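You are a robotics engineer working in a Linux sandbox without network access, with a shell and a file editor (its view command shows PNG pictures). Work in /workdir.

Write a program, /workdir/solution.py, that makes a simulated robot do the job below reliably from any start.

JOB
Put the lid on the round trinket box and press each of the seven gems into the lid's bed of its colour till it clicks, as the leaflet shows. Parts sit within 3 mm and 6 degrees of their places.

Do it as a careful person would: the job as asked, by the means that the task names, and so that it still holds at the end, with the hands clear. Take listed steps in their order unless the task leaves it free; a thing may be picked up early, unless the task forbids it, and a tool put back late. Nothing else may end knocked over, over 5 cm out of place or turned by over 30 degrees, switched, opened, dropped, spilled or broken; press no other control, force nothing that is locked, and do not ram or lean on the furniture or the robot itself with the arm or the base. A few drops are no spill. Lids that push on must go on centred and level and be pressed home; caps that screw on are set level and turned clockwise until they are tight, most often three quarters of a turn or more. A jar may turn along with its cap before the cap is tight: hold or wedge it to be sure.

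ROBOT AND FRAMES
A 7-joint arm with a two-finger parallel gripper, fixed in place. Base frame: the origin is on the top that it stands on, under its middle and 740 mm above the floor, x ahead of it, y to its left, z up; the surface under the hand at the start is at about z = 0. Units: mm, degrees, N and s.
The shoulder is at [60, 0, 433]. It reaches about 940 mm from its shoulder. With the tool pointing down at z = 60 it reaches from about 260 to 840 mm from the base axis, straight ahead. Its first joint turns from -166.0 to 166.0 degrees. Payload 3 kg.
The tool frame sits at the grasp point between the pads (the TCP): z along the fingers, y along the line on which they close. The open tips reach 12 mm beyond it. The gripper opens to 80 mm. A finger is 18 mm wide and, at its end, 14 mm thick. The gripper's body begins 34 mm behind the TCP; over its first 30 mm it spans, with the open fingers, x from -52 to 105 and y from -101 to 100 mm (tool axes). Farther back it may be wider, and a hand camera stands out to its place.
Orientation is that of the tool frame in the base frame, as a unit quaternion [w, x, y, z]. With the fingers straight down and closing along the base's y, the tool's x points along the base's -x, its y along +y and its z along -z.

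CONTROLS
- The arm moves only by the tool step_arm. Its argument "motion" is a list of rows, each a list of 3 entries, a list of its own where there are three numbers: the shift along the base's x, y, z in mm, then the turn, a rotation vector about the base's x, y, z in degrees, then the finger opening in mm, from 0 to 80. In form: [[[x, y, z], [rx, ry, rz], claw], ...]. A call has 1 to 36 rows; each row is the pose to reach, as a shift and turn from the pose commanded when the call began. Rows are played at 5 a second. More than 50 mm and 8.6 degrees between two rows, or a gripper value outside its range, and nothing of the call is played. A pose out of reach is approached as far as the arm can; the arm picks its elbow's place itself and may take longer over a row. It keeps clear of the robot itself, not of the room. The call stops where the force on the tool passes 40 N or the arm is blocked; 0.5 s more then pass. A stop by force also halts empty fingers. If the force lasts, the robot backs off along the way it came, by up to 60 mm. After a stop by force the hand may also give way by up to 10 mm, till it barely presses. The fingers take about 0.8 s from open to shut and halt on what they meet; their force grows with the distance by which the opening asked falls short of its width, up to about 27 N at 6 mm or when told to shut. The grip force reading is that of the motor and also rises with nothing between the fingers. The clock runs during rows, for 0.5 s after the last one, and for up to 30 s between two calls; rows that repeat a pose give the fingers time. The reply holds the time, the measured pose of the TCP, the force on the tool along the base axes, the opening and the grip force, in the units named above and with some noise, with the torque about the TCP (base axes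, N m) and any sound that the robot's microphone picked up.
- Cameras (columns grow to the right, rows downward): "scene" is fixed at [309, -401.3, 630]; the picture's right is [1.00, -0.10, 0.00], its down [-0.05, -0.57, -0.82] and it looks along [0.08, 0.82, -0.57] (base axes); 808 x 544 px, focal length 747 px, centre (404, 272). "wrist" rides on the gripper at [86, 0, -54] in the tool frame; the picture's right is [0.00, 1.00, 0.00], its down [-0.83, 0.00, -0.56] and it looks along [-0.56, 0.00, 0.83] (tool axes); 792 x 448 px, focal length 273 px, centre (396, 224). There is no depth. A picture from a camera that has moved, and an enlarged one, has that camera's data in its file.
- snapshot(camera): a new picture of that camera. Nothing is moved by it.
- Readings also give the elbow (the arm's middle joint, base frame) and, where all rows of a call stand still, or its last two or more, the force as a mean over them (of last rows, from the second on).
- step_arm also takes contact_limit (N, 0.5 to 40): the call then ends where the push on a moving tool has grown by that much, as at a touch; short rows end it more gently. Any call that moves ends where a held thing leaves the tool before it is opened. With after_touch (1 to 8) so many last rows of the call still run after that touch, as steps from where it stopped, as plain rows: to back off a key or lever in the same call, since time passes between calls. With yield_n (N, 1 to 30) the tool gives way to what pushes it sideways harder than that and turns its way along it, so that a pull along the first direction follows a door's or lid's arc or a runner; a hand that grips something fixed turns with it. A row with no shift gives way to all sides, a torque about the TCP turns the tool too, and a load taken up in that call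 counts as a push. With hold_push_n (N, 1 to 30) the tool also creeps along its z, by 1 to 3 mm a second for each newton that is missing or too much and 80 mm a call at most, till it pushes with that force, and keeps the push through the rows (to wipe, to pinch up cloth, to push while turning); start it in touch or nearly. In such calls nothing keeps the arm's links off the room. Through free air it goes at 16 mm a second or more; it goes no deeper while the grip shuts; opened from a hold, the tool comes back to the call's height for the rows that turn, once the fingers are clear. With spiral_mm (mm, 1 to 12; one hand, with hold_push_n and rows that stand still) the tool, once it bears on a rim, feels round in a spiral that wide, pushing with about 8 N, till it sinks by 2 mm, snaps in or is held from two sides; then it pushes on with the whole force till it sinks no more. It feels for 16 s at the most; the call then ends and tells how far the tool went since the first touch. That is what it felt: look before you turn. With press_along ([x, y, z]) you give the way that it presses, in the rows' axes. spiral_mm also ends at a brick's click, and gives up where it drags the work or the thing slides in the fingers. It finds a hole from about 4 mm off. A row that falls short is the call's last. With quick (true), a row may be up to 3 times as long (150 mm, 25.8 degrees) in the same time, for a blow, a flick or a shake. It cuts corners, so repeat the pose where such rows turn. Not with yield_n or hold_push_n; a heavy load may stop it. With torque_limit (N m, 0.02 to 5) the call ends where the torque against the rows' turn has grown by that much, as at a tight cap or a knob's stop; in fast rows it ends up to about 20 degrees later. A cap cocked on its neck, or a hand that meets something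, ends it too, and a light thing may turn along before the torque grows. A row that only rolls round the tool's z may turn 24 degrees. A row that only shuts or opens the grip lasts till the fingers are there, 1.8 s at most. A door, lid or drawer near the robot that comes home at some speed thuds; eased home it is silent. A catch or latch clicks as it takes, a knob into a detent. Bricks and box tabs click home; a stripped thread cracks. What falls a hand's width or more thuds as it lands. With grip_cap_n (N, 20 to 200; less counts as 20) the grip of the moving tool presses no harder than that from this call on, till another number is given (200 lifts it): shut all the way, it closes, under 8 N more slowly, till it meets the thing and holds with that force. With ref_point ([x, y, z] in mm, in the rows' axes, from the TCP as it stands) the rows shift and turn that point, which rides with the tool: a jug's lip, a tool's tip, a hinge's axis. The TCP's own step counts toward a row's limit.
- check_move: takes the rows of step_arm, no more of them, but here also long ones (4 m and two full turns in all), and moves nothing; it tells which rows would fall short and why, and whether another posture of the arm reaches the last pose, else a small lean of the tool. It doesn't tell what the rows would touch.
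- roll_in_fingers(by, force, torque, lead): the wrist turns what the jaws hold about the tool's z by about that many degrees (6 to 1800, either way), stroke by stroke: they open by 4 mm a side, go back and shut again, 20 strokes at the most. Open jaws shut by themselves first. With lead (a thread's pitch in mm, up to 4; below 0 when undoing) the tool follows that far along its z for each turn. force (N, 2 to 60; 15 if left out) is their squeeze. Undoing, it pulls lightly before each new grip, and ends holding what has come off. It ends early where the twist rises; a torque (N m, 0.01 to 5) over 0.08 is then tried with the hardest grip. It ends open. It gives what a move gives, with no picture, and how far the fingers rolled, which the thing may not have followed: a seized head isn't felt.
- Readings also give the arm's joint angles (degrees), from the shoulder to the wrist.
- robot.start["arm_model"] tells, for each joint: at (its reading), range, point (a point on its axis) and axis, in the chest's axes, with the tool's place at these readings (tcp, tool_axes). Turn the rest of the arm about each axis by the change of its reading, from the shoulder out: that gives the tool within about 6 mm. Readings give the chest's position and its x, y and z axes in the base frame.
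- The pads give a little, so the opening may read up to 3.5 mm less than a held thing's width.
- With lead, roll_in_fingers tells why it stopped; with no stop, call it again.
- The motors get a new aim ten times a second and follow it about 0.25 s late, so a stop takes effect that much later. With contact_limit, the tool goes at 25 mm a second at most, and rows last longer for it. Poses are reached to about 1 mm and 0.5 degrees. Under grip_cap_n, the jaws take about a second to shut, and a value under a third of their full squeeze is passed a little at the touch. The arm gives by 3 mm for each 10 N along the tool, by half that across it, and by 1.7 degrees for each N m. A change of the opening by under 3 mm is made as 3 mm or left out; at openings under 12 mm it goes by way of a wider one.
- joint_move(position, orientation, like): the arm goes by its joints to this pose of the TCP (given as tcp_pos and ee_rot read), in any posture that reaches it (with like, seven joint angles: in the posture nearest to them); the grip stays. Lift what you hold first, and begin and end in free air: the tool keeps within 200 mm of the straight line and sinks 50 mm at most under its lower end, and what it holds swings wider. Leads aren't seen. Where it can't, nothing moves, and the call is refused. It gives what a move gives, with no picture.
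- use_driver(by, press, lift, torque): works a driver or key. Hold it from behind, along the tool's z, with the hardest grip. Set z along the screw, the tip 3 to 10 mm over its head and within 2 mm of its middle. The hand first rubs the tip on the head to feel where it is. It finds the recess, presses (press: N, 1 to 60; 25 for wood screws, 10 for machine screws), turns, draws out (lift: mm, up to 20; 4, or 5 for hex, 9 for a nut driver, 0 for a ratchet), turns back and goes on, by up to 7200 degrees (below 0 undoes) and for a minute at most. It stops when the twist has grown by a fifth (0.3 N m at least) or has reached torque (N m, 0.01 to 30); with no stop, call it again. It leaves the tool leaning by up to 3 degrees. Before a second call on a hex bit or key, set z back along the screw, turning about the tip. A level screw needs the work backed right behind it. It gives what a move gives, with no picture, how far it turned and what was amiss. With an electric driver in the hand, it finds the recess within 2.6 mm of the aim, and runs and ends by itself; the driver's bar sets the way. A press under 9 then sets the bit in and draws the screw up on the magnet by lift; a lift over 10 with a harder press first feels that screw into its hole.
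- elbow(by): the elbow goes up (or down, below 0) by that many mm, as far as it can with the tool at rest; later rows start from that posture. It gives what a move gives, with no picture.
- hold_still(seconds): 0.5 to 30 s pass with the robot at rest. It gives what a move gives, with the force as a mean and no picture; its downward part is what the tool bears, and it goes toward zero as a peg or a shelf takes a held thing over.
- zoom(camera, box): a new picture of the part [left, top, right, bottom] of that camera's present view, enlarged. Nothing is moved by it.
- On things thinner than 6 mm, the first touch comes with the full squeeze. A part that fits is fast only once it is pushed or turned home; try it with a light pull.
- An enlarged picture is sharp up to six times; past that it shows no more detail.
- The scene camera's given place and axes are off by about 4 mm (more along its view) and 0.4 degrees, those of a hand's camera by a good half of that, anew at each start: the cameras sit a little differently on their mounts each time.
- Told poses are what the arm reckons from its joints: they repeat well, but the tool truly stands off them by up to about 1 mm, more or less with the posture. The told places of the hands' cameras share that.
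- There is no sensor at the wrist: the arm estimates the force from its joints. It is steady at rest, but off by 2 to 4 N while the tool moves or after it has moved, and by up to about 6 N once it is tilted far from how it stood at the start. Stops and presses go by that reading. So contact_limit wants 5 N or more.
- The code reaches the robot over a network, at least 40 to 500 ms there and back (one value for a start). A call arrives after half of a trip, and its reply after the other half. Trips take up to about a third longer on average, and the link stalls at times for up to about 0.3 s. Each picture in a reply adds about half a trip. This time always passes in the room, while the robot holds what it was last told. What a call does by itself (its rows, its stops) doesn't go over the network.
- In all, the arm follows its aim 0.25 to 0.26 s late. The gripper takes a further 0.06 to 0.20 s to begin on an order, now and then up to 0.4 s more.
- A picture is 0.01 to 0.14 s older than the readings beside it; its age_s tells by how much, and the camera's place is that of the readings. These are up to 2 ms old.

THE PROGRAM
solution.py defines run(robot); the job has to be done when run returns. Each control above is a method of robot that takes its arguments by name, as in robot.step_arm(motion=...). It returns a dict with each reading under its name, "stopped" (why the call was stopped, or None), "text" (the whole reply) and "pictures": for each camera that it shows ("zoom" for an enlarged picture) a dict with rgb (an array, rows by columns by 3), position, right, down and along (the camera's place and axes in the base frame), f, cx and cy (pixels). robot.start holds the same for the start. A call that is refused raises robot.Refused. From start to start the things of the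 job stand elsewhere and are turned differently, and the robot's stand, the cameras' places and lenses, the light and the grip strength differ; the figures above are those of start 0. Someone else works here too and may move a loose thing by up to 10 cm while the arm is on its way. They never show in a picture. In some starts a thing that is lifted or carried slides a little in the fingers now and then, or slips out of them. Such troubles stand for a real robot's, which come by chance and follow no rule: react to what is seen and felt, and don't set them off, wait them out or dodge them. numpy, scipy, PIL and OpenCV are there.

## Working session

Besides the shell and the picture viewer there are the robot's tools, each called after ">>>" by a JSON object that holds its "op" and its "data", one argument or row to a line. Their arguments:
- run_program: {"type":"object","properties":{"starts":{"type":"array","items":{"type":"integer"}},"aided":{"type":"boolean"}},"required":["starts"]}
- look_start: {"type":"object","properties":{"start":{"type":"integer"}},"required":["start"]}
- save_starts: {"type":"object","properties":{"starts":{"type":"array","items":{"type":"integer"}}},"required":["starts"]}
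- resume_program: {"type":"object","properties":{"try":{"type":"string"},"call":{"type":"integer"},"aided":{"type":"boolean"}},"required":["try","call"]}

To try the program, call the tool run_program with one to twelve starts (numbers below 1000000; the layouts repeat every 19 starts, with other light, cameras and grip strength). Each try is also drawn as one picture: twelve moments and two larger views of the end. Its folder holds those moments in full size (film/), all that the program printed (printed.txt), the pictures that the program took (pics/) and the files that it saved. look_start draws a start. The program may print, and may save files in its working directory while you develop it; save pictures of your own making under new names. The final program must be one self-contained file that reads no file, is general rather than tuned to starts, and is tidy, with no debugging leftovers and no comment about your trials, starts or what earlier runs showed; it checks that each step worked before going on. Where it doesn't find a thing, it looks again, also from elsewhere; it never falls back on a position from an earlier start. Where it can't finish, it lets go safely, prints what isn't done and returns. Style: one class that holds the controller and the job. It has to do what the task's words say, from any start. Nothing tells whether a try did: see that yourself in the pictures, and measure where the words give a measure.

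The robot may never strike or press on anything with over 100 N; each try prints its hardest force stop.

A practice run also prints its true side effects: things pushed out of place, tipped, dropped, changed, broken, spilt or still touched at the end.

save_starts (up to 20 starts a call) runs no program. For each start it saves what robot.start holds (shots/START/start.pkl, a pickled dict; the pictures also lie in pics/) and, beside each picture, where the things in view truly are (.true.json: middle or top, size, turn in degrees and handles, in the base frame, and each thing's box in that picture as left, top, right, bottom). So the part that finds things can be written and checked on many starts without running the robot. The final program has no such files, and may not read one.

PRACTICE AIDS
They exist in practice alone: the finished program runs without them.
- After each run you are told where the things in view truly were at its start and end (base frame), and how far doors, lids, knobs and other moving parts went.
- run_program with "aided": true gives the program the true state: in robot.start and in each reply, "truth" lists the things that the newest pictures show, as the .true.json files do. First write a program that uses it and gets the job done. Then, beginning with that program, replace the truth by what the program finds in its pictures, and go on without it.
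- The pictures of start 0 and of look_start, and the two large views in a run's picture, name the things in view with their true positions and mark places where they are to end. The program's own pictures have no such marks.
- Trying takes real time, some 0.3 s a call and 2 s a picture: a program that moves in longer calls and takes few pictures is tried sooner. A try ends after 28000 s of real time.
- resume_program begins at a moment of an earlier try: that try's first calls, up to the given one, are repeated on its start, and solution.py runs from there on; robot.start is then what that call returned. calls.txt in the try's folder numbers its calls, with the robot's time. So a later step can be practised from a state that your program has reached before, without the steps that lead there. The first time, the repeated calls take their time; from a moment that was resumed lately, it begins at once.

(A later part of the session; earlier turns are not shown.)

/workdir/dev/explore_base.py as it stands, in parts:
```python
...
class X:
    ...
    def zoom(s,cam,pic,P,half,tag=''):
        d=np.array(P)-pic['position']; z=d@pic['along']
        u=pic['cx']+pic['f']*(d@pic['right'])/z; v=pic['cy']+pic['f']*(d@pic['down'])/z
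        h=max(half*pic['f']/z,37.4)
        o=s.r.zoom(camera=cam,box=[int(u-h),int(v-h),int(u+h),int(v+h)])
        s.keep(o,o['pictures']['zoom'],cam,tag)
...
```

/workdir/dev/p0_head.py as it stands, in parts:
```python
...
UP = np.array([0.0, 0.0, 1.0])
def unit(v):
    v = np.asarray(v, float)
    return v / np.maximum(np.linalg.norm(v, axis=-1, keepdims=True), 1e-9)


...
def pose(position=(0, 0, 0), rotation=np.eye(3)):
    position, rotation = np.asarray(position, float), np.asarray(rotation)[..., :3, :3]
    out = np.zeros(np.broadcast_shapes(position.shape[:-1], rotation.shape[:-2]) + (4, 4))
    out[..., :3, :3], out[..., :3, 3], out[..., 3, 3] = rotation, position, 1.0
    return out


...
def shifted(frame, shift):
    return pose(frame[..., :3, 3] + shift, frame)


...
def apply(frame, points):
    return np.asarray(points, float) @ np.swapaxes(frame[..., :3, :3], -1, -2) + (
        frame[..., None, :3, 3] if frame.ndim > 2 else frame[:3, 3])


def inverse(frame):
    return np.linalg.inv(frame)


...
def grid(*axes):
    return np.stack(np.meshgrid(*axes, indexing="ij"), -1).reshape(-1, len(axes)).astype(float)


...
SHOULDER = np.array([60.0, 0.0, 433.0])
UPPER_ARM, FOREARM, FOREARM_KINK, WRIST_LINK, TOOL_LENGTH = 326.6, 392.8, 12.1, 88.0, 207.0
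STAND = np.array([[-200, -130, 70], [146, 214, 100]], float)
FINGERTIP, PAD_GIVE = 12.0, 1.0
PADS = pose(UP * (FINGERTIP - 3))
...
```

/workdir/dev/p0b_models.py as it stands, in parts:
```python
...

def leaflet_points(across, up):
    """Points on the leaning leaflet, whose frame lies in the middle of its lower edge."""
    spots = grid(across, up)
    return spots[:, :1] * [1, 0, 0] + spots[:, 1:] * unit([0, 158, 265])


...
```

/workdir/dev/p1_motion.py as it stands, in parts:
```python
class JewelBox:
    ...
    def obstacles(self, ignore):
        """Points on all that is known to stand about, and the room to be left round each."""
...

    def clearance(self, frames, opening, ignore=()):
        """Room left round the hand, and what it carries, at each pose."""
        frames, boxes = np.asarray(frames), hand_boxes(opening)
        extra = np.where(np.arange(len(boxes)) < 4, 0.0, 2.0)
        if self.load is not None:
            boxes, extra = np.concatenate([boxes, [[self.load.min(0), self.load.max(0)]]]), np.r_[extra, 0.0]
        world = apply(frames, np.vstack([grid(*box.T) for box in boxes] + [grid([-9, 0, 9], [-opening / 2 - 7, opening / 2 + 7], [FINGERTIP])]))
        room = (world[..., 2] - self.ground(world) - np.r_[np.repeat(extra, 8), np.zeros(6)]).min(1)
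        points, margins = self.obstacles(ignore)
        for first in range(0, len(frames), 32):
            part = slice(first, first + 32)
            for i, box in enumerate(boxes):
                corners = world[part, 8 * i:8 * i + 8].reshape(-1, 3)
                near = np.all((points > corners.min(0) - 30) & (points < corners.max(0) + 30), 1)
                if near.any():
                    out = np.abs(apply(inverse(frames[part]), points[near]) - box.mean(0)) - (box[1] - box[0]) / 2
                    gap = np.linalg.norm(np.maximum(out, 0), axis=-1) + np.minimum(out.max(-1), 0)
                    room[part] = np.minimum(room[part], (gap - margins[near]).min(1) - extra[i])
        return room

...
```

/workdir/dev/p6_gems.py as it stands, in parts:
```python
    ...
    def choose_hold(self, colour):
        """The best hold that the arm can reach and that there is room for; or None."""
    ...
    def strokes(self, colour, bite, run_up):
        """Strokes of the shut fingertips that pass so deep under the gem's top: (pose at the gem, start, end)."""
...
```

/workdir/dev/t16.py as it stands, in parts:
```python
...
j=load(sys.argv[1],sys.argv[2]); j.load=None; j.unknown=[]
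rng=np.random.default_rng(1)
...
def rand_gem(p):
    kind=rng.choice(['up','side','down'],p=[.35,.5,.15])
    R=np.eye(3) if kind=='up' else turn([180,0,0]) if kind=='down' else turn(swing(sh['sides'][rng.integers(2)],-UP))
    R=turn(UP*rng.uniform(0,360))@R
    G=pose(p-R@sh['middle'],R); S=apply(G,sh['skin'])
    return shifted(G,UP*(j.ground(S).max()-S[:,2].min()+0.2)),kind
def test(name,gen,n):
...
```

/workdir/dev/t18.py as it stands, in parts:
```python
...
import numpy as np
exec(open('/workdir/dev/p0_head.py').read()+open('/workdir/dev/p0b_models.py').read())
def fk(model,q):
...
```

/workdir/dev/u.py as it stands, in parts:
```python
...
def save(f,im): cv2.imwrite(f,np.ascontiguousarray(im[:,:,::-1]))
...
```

```bash
cd /workdir; ls runs/029_start17/pics | grep png | head -8; python - <<'E'
from PIL import Image
import glob
fs=sorted(glob.glob('/workdir/runs/029_start17/pics/*zoom.png'))[:4]
ims=[Image.open(f) for f in fs]; w,h=ims[0].size
m=Image.new('RGB',(2*w,2*h))
for i,im in enumerate(ims): m.paste(im,((i%2)*w,(i//2)*h))
m.save('/workdir/view/boxes.png'); print(m.size)
E
```

```text
000_scene.png
000_wrist.png
003_wrist.png
007_wrist.png
010_zoom.png
013_zoom.png
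017_zoom.png
019_zoom.png
(1584, 896)
```

View /workdir/view/boxes.png

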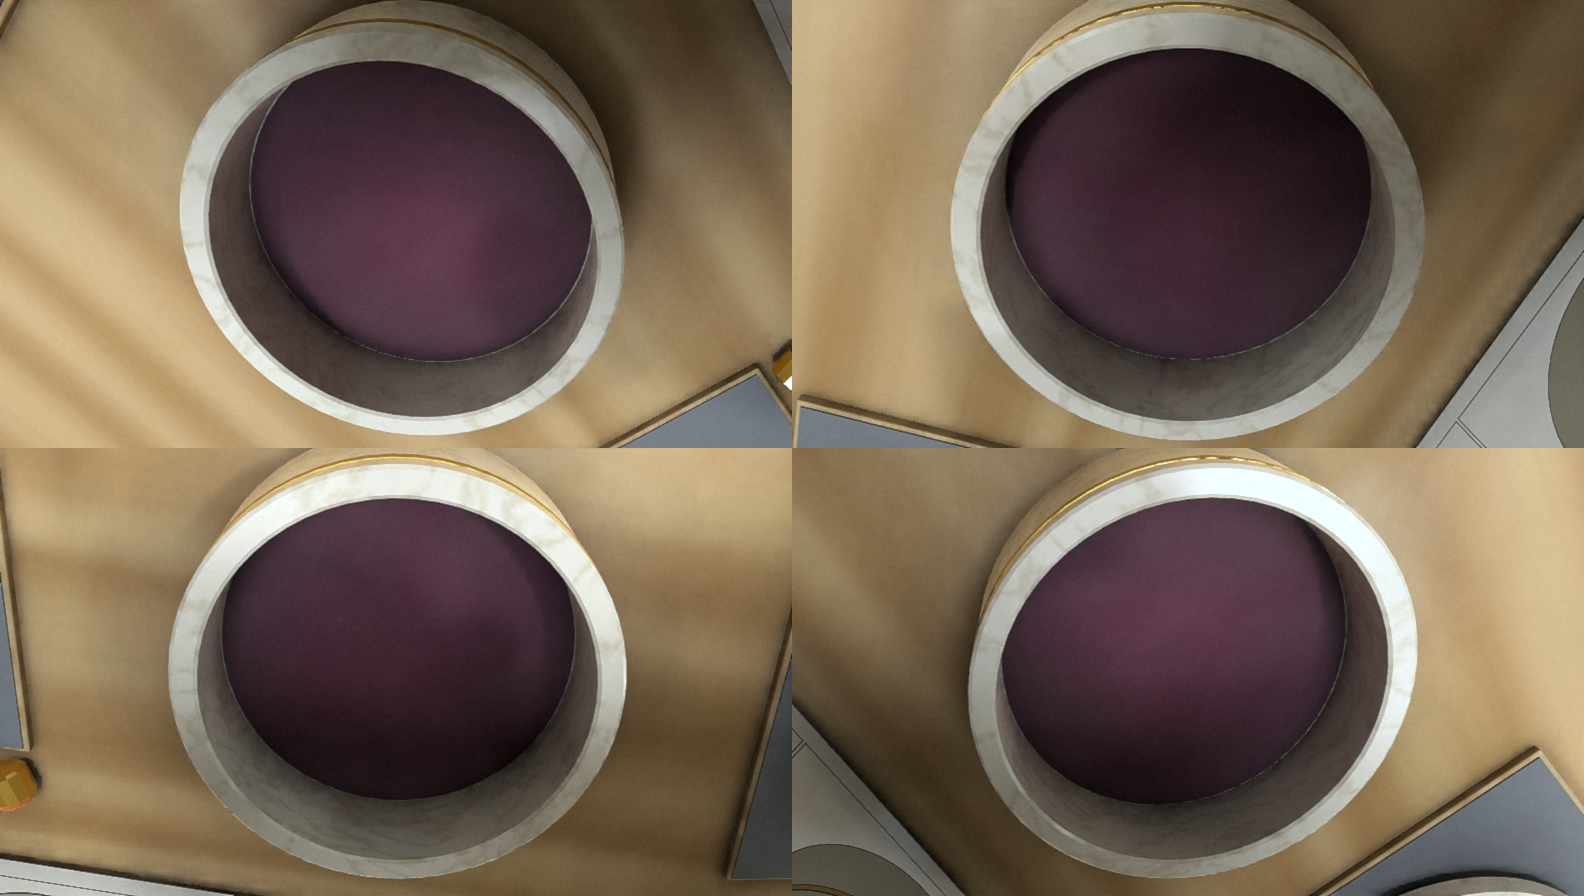

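```bash
cd /workdir; cp -r dev bak/dev_0800; cat dev/ed.py; python - <<'E'
import sys; sys.path.insert(0,'dev')
def sub(f,a,b):
    s=open(f).read(); assert s.count(a)==1,(f,a,s.count(a)); open(f,'w').write(s.replace(a,b))
sub('dev/p0_head.py',"UPPER_ARM, FOREARM, FOREARM_KINK, WRIST_LINK, TOOL_LENGTH = 326.6, 392.8, 12.1, 88.0, 207.0\n",
"UPPER_ARM, FOREARM, FOREARM_KINK, WRIST_LINK, TOOL_LENGTH = 326.6, 392.8, 12.1, 88.0, 207.0\nBULGE_OFFSET, BULGE_RADIUS = 80.0, 80.0\n")
sub('dev/p0b_models.py',"""def leaflet_points(across, up):
    \"\"\"Points on the leaning leaflet, whose frame lies in the middle of its lower edge.\"\"\"
    spots = grid(across, up)
    return spots[:, :1] * [1, 0, 0] + spots[:, 1:] * unit([0, 158, 265])
""","""# The leaning leaflet's frame lies in the middle of its lower edge; these ways lead across it and up it.
LEAFLET_AXES = unit([[1, 0, 0], [0, 158, 265]])


def leaflet_points(across, up):
    return grid(across, up) @ LEAFLET_AXES
""")
sub('dev/p1_motion.py',"""    def clearance(self, frames, opening, ignore=()):
        \"\"\"Room left round the hand, and what it carries, at each pose.\"\"\"
""","""    def wrist_room(self, frames):
        \"\"\"Room between the leaflet and the bulge on the left side of the wrist.\"\"\"
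        if self.leaflet is None:
            return np.inf
        axis = frames[:, :3, 2]
        flange = frames[:, :3, 3] - TOOL_LENGTH * axis
        ahead = unit(np.cross(axis, np.cross(UP, flange - SHOULDER)))
        bulge = apply(inverse(self.leaflet), flange - WRIST_LINK * ahead + BULGE_OFFSET * np.cross(ahead, axis))
        nearest = np.clip(bulge @ LEAFLET_AXES.T, [-210, 0], [210, 310]) @ LEAFLET_AXES
        return np.linalg.norm(bulge - nearest, axis=1) - BULGE_RADIUS

    def clearance(self, frames, opening, ignore=()):
        \"\"\"Room left round the wrist, the hand and what it carries, at each pose.\"\"\"
""")
sub('dev/p1_motion.py',"""        points, margins = self.obstacles(ignore)
        for first""","""        room = np.minimum(room, self.wrist_room(frames))
        points, margins = self.obstacles(ignore)
        for first""")
E
cat dev/t16.py; cat dev/off2.py; ls runs/029_start0/*.pkl
```

```text
def sub(f,a,b,n=1):
    s=open(f).read(); assert s.count(a)>=1,(f,a); open(f,'w').write(s.replace(a,b) if n==0 else s.replace(a,b,n))
def between(f,a,b,new):
    s=open(f).read(); i=s.index(a); k=s.index(b,i) if b else len(s); open(f,'w').write(s[:i]+new+s[k:])
exec(open('/workdir/dev/off2.py').read())
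import sys
j=load(sys.argv[1],sys.argv[2]); j.load=None; j.unknown=[]
rng=np.random.default_rng(1)
col=sys.argv[3]; sh=shape_of(col); j.gems.pop(col,None)
if col in j.seated: j.seated.remove(col)
def rand_gem(p):
    kind=rng.choice(['up','side','down'],p=[.35,.5,.15])
    R=np.eye(3) if kind=='up' else turn([180,0,0]) if kind=='down' else turn(swing(sh['sides'][rng.integers(2)],-UP))
    R=turn(UP*rng.uniform(0,360))@R
    G=pose(p-R@sh['middle'],R); S=apply(G,sh['skin'])
    return shifted(G,UP*(j.ground(S).max()-S[:,2].min()+0.2)),kind
def test(name,gen,n):
    bad=[];t=time.time();costs=[]
    for i in range(n):
        G,k=gen(); j.gems[col]=G
        c=j.choose_hold(col)
        if c is None:
            t1=time.time(); s=next(j.strokes(col),None); t1=round(time.time()-t1,1)
            if s is not None:
                tool,a,b=s; sh_=(b-a)[:3,3]-0.4*(tool-a)[:3,3]; p=apply(inverse(j.leaflet),j.middle_of(col)).round().tolist()
                j.gems[col]=shifted(G,sh_)
                print('  ',k,p,'drag' if gap_between(tool,a)<1 else 'push',(sh_@j.leaflet[:3,:3]).round(),j.polar(a)[3:].round(),'hold after',j.choose_hold(col) is not None,t1,flush=True)
            else: bad.append((str(k),apply(inverse(j.leaflet),j.middle_of(col)).round().tolist(),t1))
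    print(name,len(bad),'/',n,round((time.time()-t)/n,1),'s',bad,flush=True)
def at_leaflet():
    G,k=rand_gem(apply(j.leaflet,[rng.uniform(-200,200),-20,0]))
    S=apply(inverse(j.leaflet)@G,sh['skin']); d=(S[:,2]*158/265-S[:,1]).min()-rng.uniform(-2,3)
    return shifted(G,j.leaflet[:3,1]*d),k
def at_box():
    u=heading(rng.uniform(0,360))
    G,k=rand_gem(j.box[:3,3]+85*u); S=apply(G,sh['skin'])-j.box[:3,3]
    return shifted(G,-u*(np.hypot(S[:,0],S[:,1]).min()-66-rng.uniform(0,6))),k
def on_lid():
    pts=j.obstacles([col])[0]; pts=pts[(pts[:,2]>62)&(np.linalg.norm((pts-j.lid[:3,3])[:,:2],axis=1)<70)]
    while True:
        G,k=rand_gem(j.lid[:3,3]+rng.uniform(22,58)*heading(rng.uniform(0,360)))
        S=apply(G,sh['skin'])
        H=ConvexHull(S).equations
        if S[:,2].min()>55 and ((pts@H[:,:3].T+H[:,3]).max(1)>0.5).all(): return G,k
test('leaflet',at_leaflet,20)
if len(sys.argv)<5: test('box',at_box,20); test('lid',on_lid,20)
import pickle, json, glob, numpy as np, cv2, time
D='/workdir/dev/'
exec(''.join(open(f).read() for f in [D+'p0_head.py',D+'p0b_models.py']+sorted(glob.glob(D+'p[1-9]_*.py'))+[D+'x_common.py']))
np.set_printoptions(precision=2,suppress=True,linewidth=200)
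JewelBox.note=lambda j,*a: print('   ',*a)
def load(run,name='state.pkl'):
    j=JewelBox.__new__(JewelBox); j.failed_grasps=[]; j.__dict__.update(pickle.load(open(f'/workdir/runs/{run}/{name}','rb'))); return j
def view(j,run,n,width=80.,**k):
    f=glob.glob(f'/workdir/runs/{run}/pics/{n:03d}_*.json')[0]; d=json.load(open(f))
    d['rgb']=cv2.imread(f[:-4]+'png')[...,::-1].copy(); j.reading=dict(j.reading,grip_width=width)
    return j.view_of(d,**k)
def draw(j,v,edges,F,col=(0,255,255),im=None):
    im=v['rgb'].copy() if im is None else im
    P,_=edges(apply(inverse(F),v['camera'][:3,3]))
    for p in j.pixels(v,apply(F,P)): cv2.circle(im,tuple(np.round(p*16).astype(int)),24,col,-1,cv2.LINE_AA,4)
    return im
def picmap(run):
    calls=[int(l.split()[0]) for l in open(f'/workdir/runs/{run}/log.txt') if l.split()[1:2]==['zoom']]
    pics=sorted(int(f.split('/')[-1].split('_')[0]) for f in glob.glob(f'/workdir/runs/{run}/pics/*_zoom.json'))
    return dict(zip(calls,pics))
def views_before(j,run,call,k=3,**kw):
    m=picmap(run); return [view(j,run,m[c],**kw) for c in sorted(c for c in m if c<=call)[-k:]]
def montage(ims,cols,W,out='/workdir/view/m.png'):
    ims=[cv2.resize(np.ascontiguousarray(i),(W,int(i.shape[0]*W/i.shape[1])),interpolation=cv2.INTER_AREA) for i in ims]
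    H=max(i.shape[0] for i in ims); ims=[np.pad(i,((0,H-i.shape[0]),(0,0),(0,0))) for i in ims]
    while len(ims)%cols: ims.append(ims[0]*0)
    cv2.imwrite(out,np.vstack([np.hstack(ims[i:i+cols]) for i in range(0,len(ims),cols)])[...,::-1])
runs/029_start0/state_blue.pkl
runs/029_start0/state_green.pkl
runs/029_start0/state_orange.pkl
runs/029_start0/state_pink.pkl
runs/029_start0/state_purple.pkl
runs/029_start0/state_red.pkl
runs/029_start0/state_yellow.pkl
```

```bash
cd /workdir; nproc; cat > dev/t21.py <<'E'
src=open('/workdir/dev/t16.py').read().split("def test(")
exec(src[0])
def at_leaflet(gap):
    G,k=rand_gem(apply(j.leaflet,[rng.uniform(-200,260),-20,0]))
    S=apply(inverse(j.leaflet)@G,sh['skin']); d=(S[:,2]*158/265-S[:,1]).min()-gap
    return shifted(G,j.leaflet[:3,1]*d),k
res={80:[],-500:[]}
for i in range(24):
    G,k=at_leaflet(rng.uniform(-1,25))
    for R in res:
        BULGE_RADIUS=R; j.gems[col]=G
        c=j.choose_hold(col)
        res[R].append('H' if c is not None else 's' if any(next(j.strokes(col,b,r),None) is not None for b,r in((6,32),(0,0))) else '-')
print(sys.argv[1]); [print('  ',R,''.join(v)) for R,v in res.items()]
E
for s in 0 1 11 12 17 2; do (OMP_NUM_THREADS=1 python dev/t21.py 029_start$s state_pink.pkl green > /tmp/o$s.txt 2>&1 &) ; done; sleep 200; cat /tmp/o{0,1,11,12,17,2}.txt
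```

```text
2
029_start2
   80 HsHHHHHHHHHHHHHHHHHHssHH
   -500 HsHHHHHHHHHHHHHHHHHHssHH
```

```bash
sleep 240; cat /tmp/o{0,1,11,12,17,2}.txt
```

```text
029_start0
   80 HHHHHHHss-HHHH-HH-HHHHs-
   -500 HHHHHHHss-HHHH-HH-HHHHs-
029_start1
   80 H-HHHHHHHHHHHHHHHHHH--HH
   -500 H-HHHHHHHHHHHHHHHHHH--HH
029_start11
   80 HsHHHHHHHHHHHHHHHHHHssHH
   -500 HsHHHHHHHHHHHHHHHHHHssHH
029_start12
   80 H-HsHHsHHsHHHHHHHHHH--Hs
   -500 H-HsHHsHHsHHHHHHHHHH--Hs
029_start17
   80 H-HssHsHHsHHHHHHHHHH--HH
   -500 H-HssHsHHsHHHHHHHHHH--HH
029_start2
   80 HsHHHHHHHHHHHHHHHHHHssHH
   -500 HsHHHHHHHHHHHHHHHHHHssHH
```

```bash
cd /workdir; cat > dev/final.py <<'E'
import glob,re,py_compile,shutil
D='/workdir/dev/'
src=''.join(open(f).read() for f in [D+'p0_head.py',D+'p0b_models.py']+sorted(glob.glob(D+'p[1-9]_*.py')))
out=[l for l in src.split('\n') if not re.match(r'\s*(self\.note\(|self\.info = |self\.dump\(|if "as was asked")',l)]
open('/workdir/solution.py','w').write('\n'.join(out))
compile('\n'.join(out),'solution.py','exec')
E
python dev/final.py; wc solution.py; awk 'length>120{print FILENAME":"FNR": "length}' solution.py | wc -l; python -m pyflakes solution.py; python -m pycodestyle --version; python -m black --version; grep -n "note\|info\|dump\|desc" solution.py; awk 'length>120{print FNR": "$0}' solution.py
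```

```text
 1522 10004 84148 solution.py
53
160:     return {"tool": pose(point + (depth - FINGERTIP) * approach, axes), "width": width, "cost": cost, "sink": sink, "seats": False}
172:     return [dict(hold(closing, -UP, UP * height, 0.0, GEM_WIDTH, extra), seats=True) for height, extra in ((6.0, 0), (7.5, 25))]
179:                  3.9 * along + (7.3 - 9 * abs(np.sin(np.radians(lean)))) * side + (6 - 0.2 * lean) * UP, 0.0, 24.8, 25, 1.4)
188:     holds = more_holds + [h for way in (UP, -UP) for h in holds_all_round(way, (0, 0.4 * middle[1], GEM_HEIGHT / 2), GEM_HEIGHT, 5)]
189:     holds += [h for way in heading(closings) for h in seating_holds(way) + holds_all_round(way, (0, 0, 7), GEM_WIDTH, 0)]
190:     return {"outline": outline, "middle": np.array(middle), "setting": setting, "stone": stone, "sides": sides, "holds": holds,
197:                  [scale * drop_outline(-0.7) + [0, 4.75 * (1 - scale), z] for scale, z in ((0.88, 13.65), (0.52, GEM_HEIGHT))],
200:                  + [h for way in heading(np.array([90.0, -90.0])) for h in holds_all_round(way, (0, 4.75, 7), 26.4, 25)])
234: BOX_POINTS = np.vstack([ring(BOX_RADII[1], z, 60) for z in (5, 20, 35, BOX_HEIGHT)] + [ring(r, BOX_HEIGHT, 24) for r in (20, 45)])
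362:         return self.play([nudged(self.tool, np.r_[shift, spin] * (i + 1) / count) for i in range(count)], rest, **options)
414:         link = ahead * np.cos(np.radians(offsets))[:, None] + np.cross(ahead, axis) * np.sin(np.radians(offsets))[:, None]
418:         bend = np.arccos(np.clip((span ** 2 + FOREARM ** 2 - UPPER_ARM ** 2) / (2 * FOREARM * span), -1, 1)) + np.radians(FOREARM_KINK)
426:         excess = np.maximum([(260 - span) / 52, (span - 660) / 46, (np.abs(np.degrees(elbow)) - 15) / 30, (-14 - nod) / 15,
442:                                             ("leaflet", self.leaflet, LEAFLET_POINTS, np.minimum(LEAFLET_POINTS[:, 2] / 16 - 1, 12))):
477:         world = apply(frames, np.vstack([grid(*box.T) for box in boxes] + [grid([-9, 0, 9], [-opening / 2 - 7, opening / 2 + 7], [FINGERTIP])]))
499:             lifted = [self.eased(shifted(p, UP * (height - p[2, 3]))) for p in (self.tool, goal) if height > p[2, 3] + 1]
554:         load = [apply(tool, self.load + 2 * unit(self.load - self.load.mean(0)))] if self.load is not None and not at_load else []
555:         return {"rgb": np.asarray(picture["rgb"]), "f": picture["f"], "centre": np.array([picture["cx"], picture["cy"]]) - 0.5,
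603:         return not np.any((np.hypot(ray[:, 0], ray[:, 1]) < LID_RADIUS + 8) & (ray[:, 2] < LID_SEATED + 5) & (ray[:, 2] > 15))
626:         return cv2.remap(image, self.pixels(view, points).astype(np.float32), None, cv2.INTER_LINEAR, borderValue=[np.nan] * 4)
674:                 marks = [(0.3 - strength) / 0.12, (light + 0.9) / 0.4, np.maximum((warmth - 0.05) / 0.1, (light + 0.25) / 0.15)]
686:             score[first:first + 30000] += weight * (np.nansum(marks, (0, 2)) + 0.1) / (np.isfinite(marks).sum((0, 2)) + 0.5)
713:         before, after = (self.sample(view, view["tones"], points[:, None] + (offsets + side * pixel)[..., None] * across[:, None])
746:                 found = self.find_edges(dict(view, tones=self.tones(view), camera=camera), points, across, span, brightness)
772:             body = np.vstack([at_height(shape_of(colour)["outline"](1.5), z) for z in (0, GEM_HEIGHT if full else BED_DEPTH)])
774:                 mask &= ~(self.covered(view, [apply(self.lid @ bed, body)]) & (full | (np.abs(wrap(hue - HUES[colour])) < 32)))
786:             maps.append(cv2.GaussianBlur((patches * (stats[labels, cv2.CC_STAT_AREA] < 600)).astype(np.float32), (0, 0), 2.5))
864:             frame, share = self.fit(partial(gem_edges, shape), pose(places[best], rotations[best]), views, 1.8, [3, 3, 3, 15, 15, 15])
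873:             score = (1.5 * share - 0.5) * length / 200 - 0.5 * min(loose, 0.6) + 0.2 * purity - 0.3 * (shape_of(colour) is not shape)
897:         lid, lid_score = self.search("lid", views, box[:3, 3] + UP * (BOARD[2] + LID_HEIGHT), 350, 7, np.arange(0, 360, 12))
900:             boards.append(self.search("board", views, box[:3, 3], 330, 7, np.arange(0, 180, 5), [board[:3, 3] for board, _ in boards]))
914:         self.row = level_pose(*self.boards[0][:3, 3], square + 90 * np.round(wrap(bearing(leaflet[:3, 0]) - square) / 90))
952:         return self.lid is not None and abs(self.lid[2, 3] - LID_SEATED) < 2.0 and angle_between(self.lid[:3, 2], UP) < 2.0
957:         for middle in [None, last[:3, 3], self.box[:3, 3]] + list(apply(self.row, [(-390, -10, 0), (-200, -170, 0), (0, -100, 0)])):
1004:                 better, score = self.search("board", views, board[:3, 3], 8, 2, bearing(board[:3, 0]) + np.arange(-3, 4))
1019:         """Lower the open fingers to the grasp and shut them; False if they met something on the way, or nothing there."""
1029:                    & (np.linalg.norm(rotvec_of(grasps @ inverse(failed)), axis=1) < 18) for failed in self.failed_grasps)
1075:         if self.travel(shifted(grasps[best] @ pose(-75 * UP), 1.3 * aside)) and self.move(grasps[best] @ pose(-24 * UP), 15.0, 2):
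1088:         self.move(shifted(self.tool, unit(way) * np.clip(np.linalg.norm(way) - 145, 0, 60) + UP * max(0, LID_SEATED + 16 - lid[2, 3])), 12.0)
1141:                 self.lid = self.lid_place() if self.lid_pressed else level_pose(*lid[:2, 3], min(lid[2, 3], 45), bearing(lid[:3, 0]))
1154:                 self.move(self.lid @ pose(rotation=turn(UP * rotvec_of(self.lid_place() @ inverse(self.lid)))) @ held, rest=3)
1194:         hand_depth = np.max([(grid(*box.T) @ down.T).max(0) + (0.5 if i < 4 else 5.0) for i, box in enumerate(hand_boxes(30.0))], 0)
1227:         return [dict(h, grasp=h["tool"] @ PADS @ pose(rotation=turn([skew, 0, 0])) @ inverse(PADS), seats=seating[i] < np.inf,
1229:                 for i, h in enumerate(holds) for skew in ((0, 7, -7, 14, -14) if i < len(regular) and not h["sink"] else (0,))]
1237:         cost += 25 * np.maximum(self.strain(grasps), self.strain(grasps @ pose(-40 * UP))) + np.where(roll < 26, 0, np.inf)
1245:                 way = np.concatenate([grasps[i] @ pose(-np.outer([0, 6, 14, 26, 40], UP)), shifted(grasps[i], np.outer([12, 25], UP))])
1306:                           + [self.clearance(part, 0, [colour]) for part in (ends, (starts + ends) / 2, shifted(starts, 20 * UP))], 0)
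1331:         bare = np.nanmean([self.sample(view, self.likeness(view, "wood"), spots[:, None] + ring(60, 0, 12)) for view in self.overviews]
1333:         score = np.minimum(gap, 135) + 150 * bare - 0.3 * np.abs(np.linalg.norm((spots - SHOULDER)[:, :2], axis=1) - 530)
1346:             cost = 0.5 * awkward + 60 * self.strain(ends) + 10 * np.maximum(12 - self.clearance(shifted(ends, UP * 14), 36), 0)
1408:         return np.hypot(*apply(off, shape_of(colour)["middle"])[:2] - shape_of(colour)["middle"][:2]) < 2 and off[2, 3] < BED_DEPTH and askew < 10
1470:         frame, share = max((self.fit(partial(seated_edges, colour), shifted(bed, UP * z), views, 1.5, [1, 1, 2, 1, 1, 1])
1518:         print("Not done: " + "; ".join(undone) + "." if undone else "The lid is on and all seven gems are in their beds.")
python3.13: No module named pyflakes
python3.13: No module named pycodestyle
python3.13: No module named black
```

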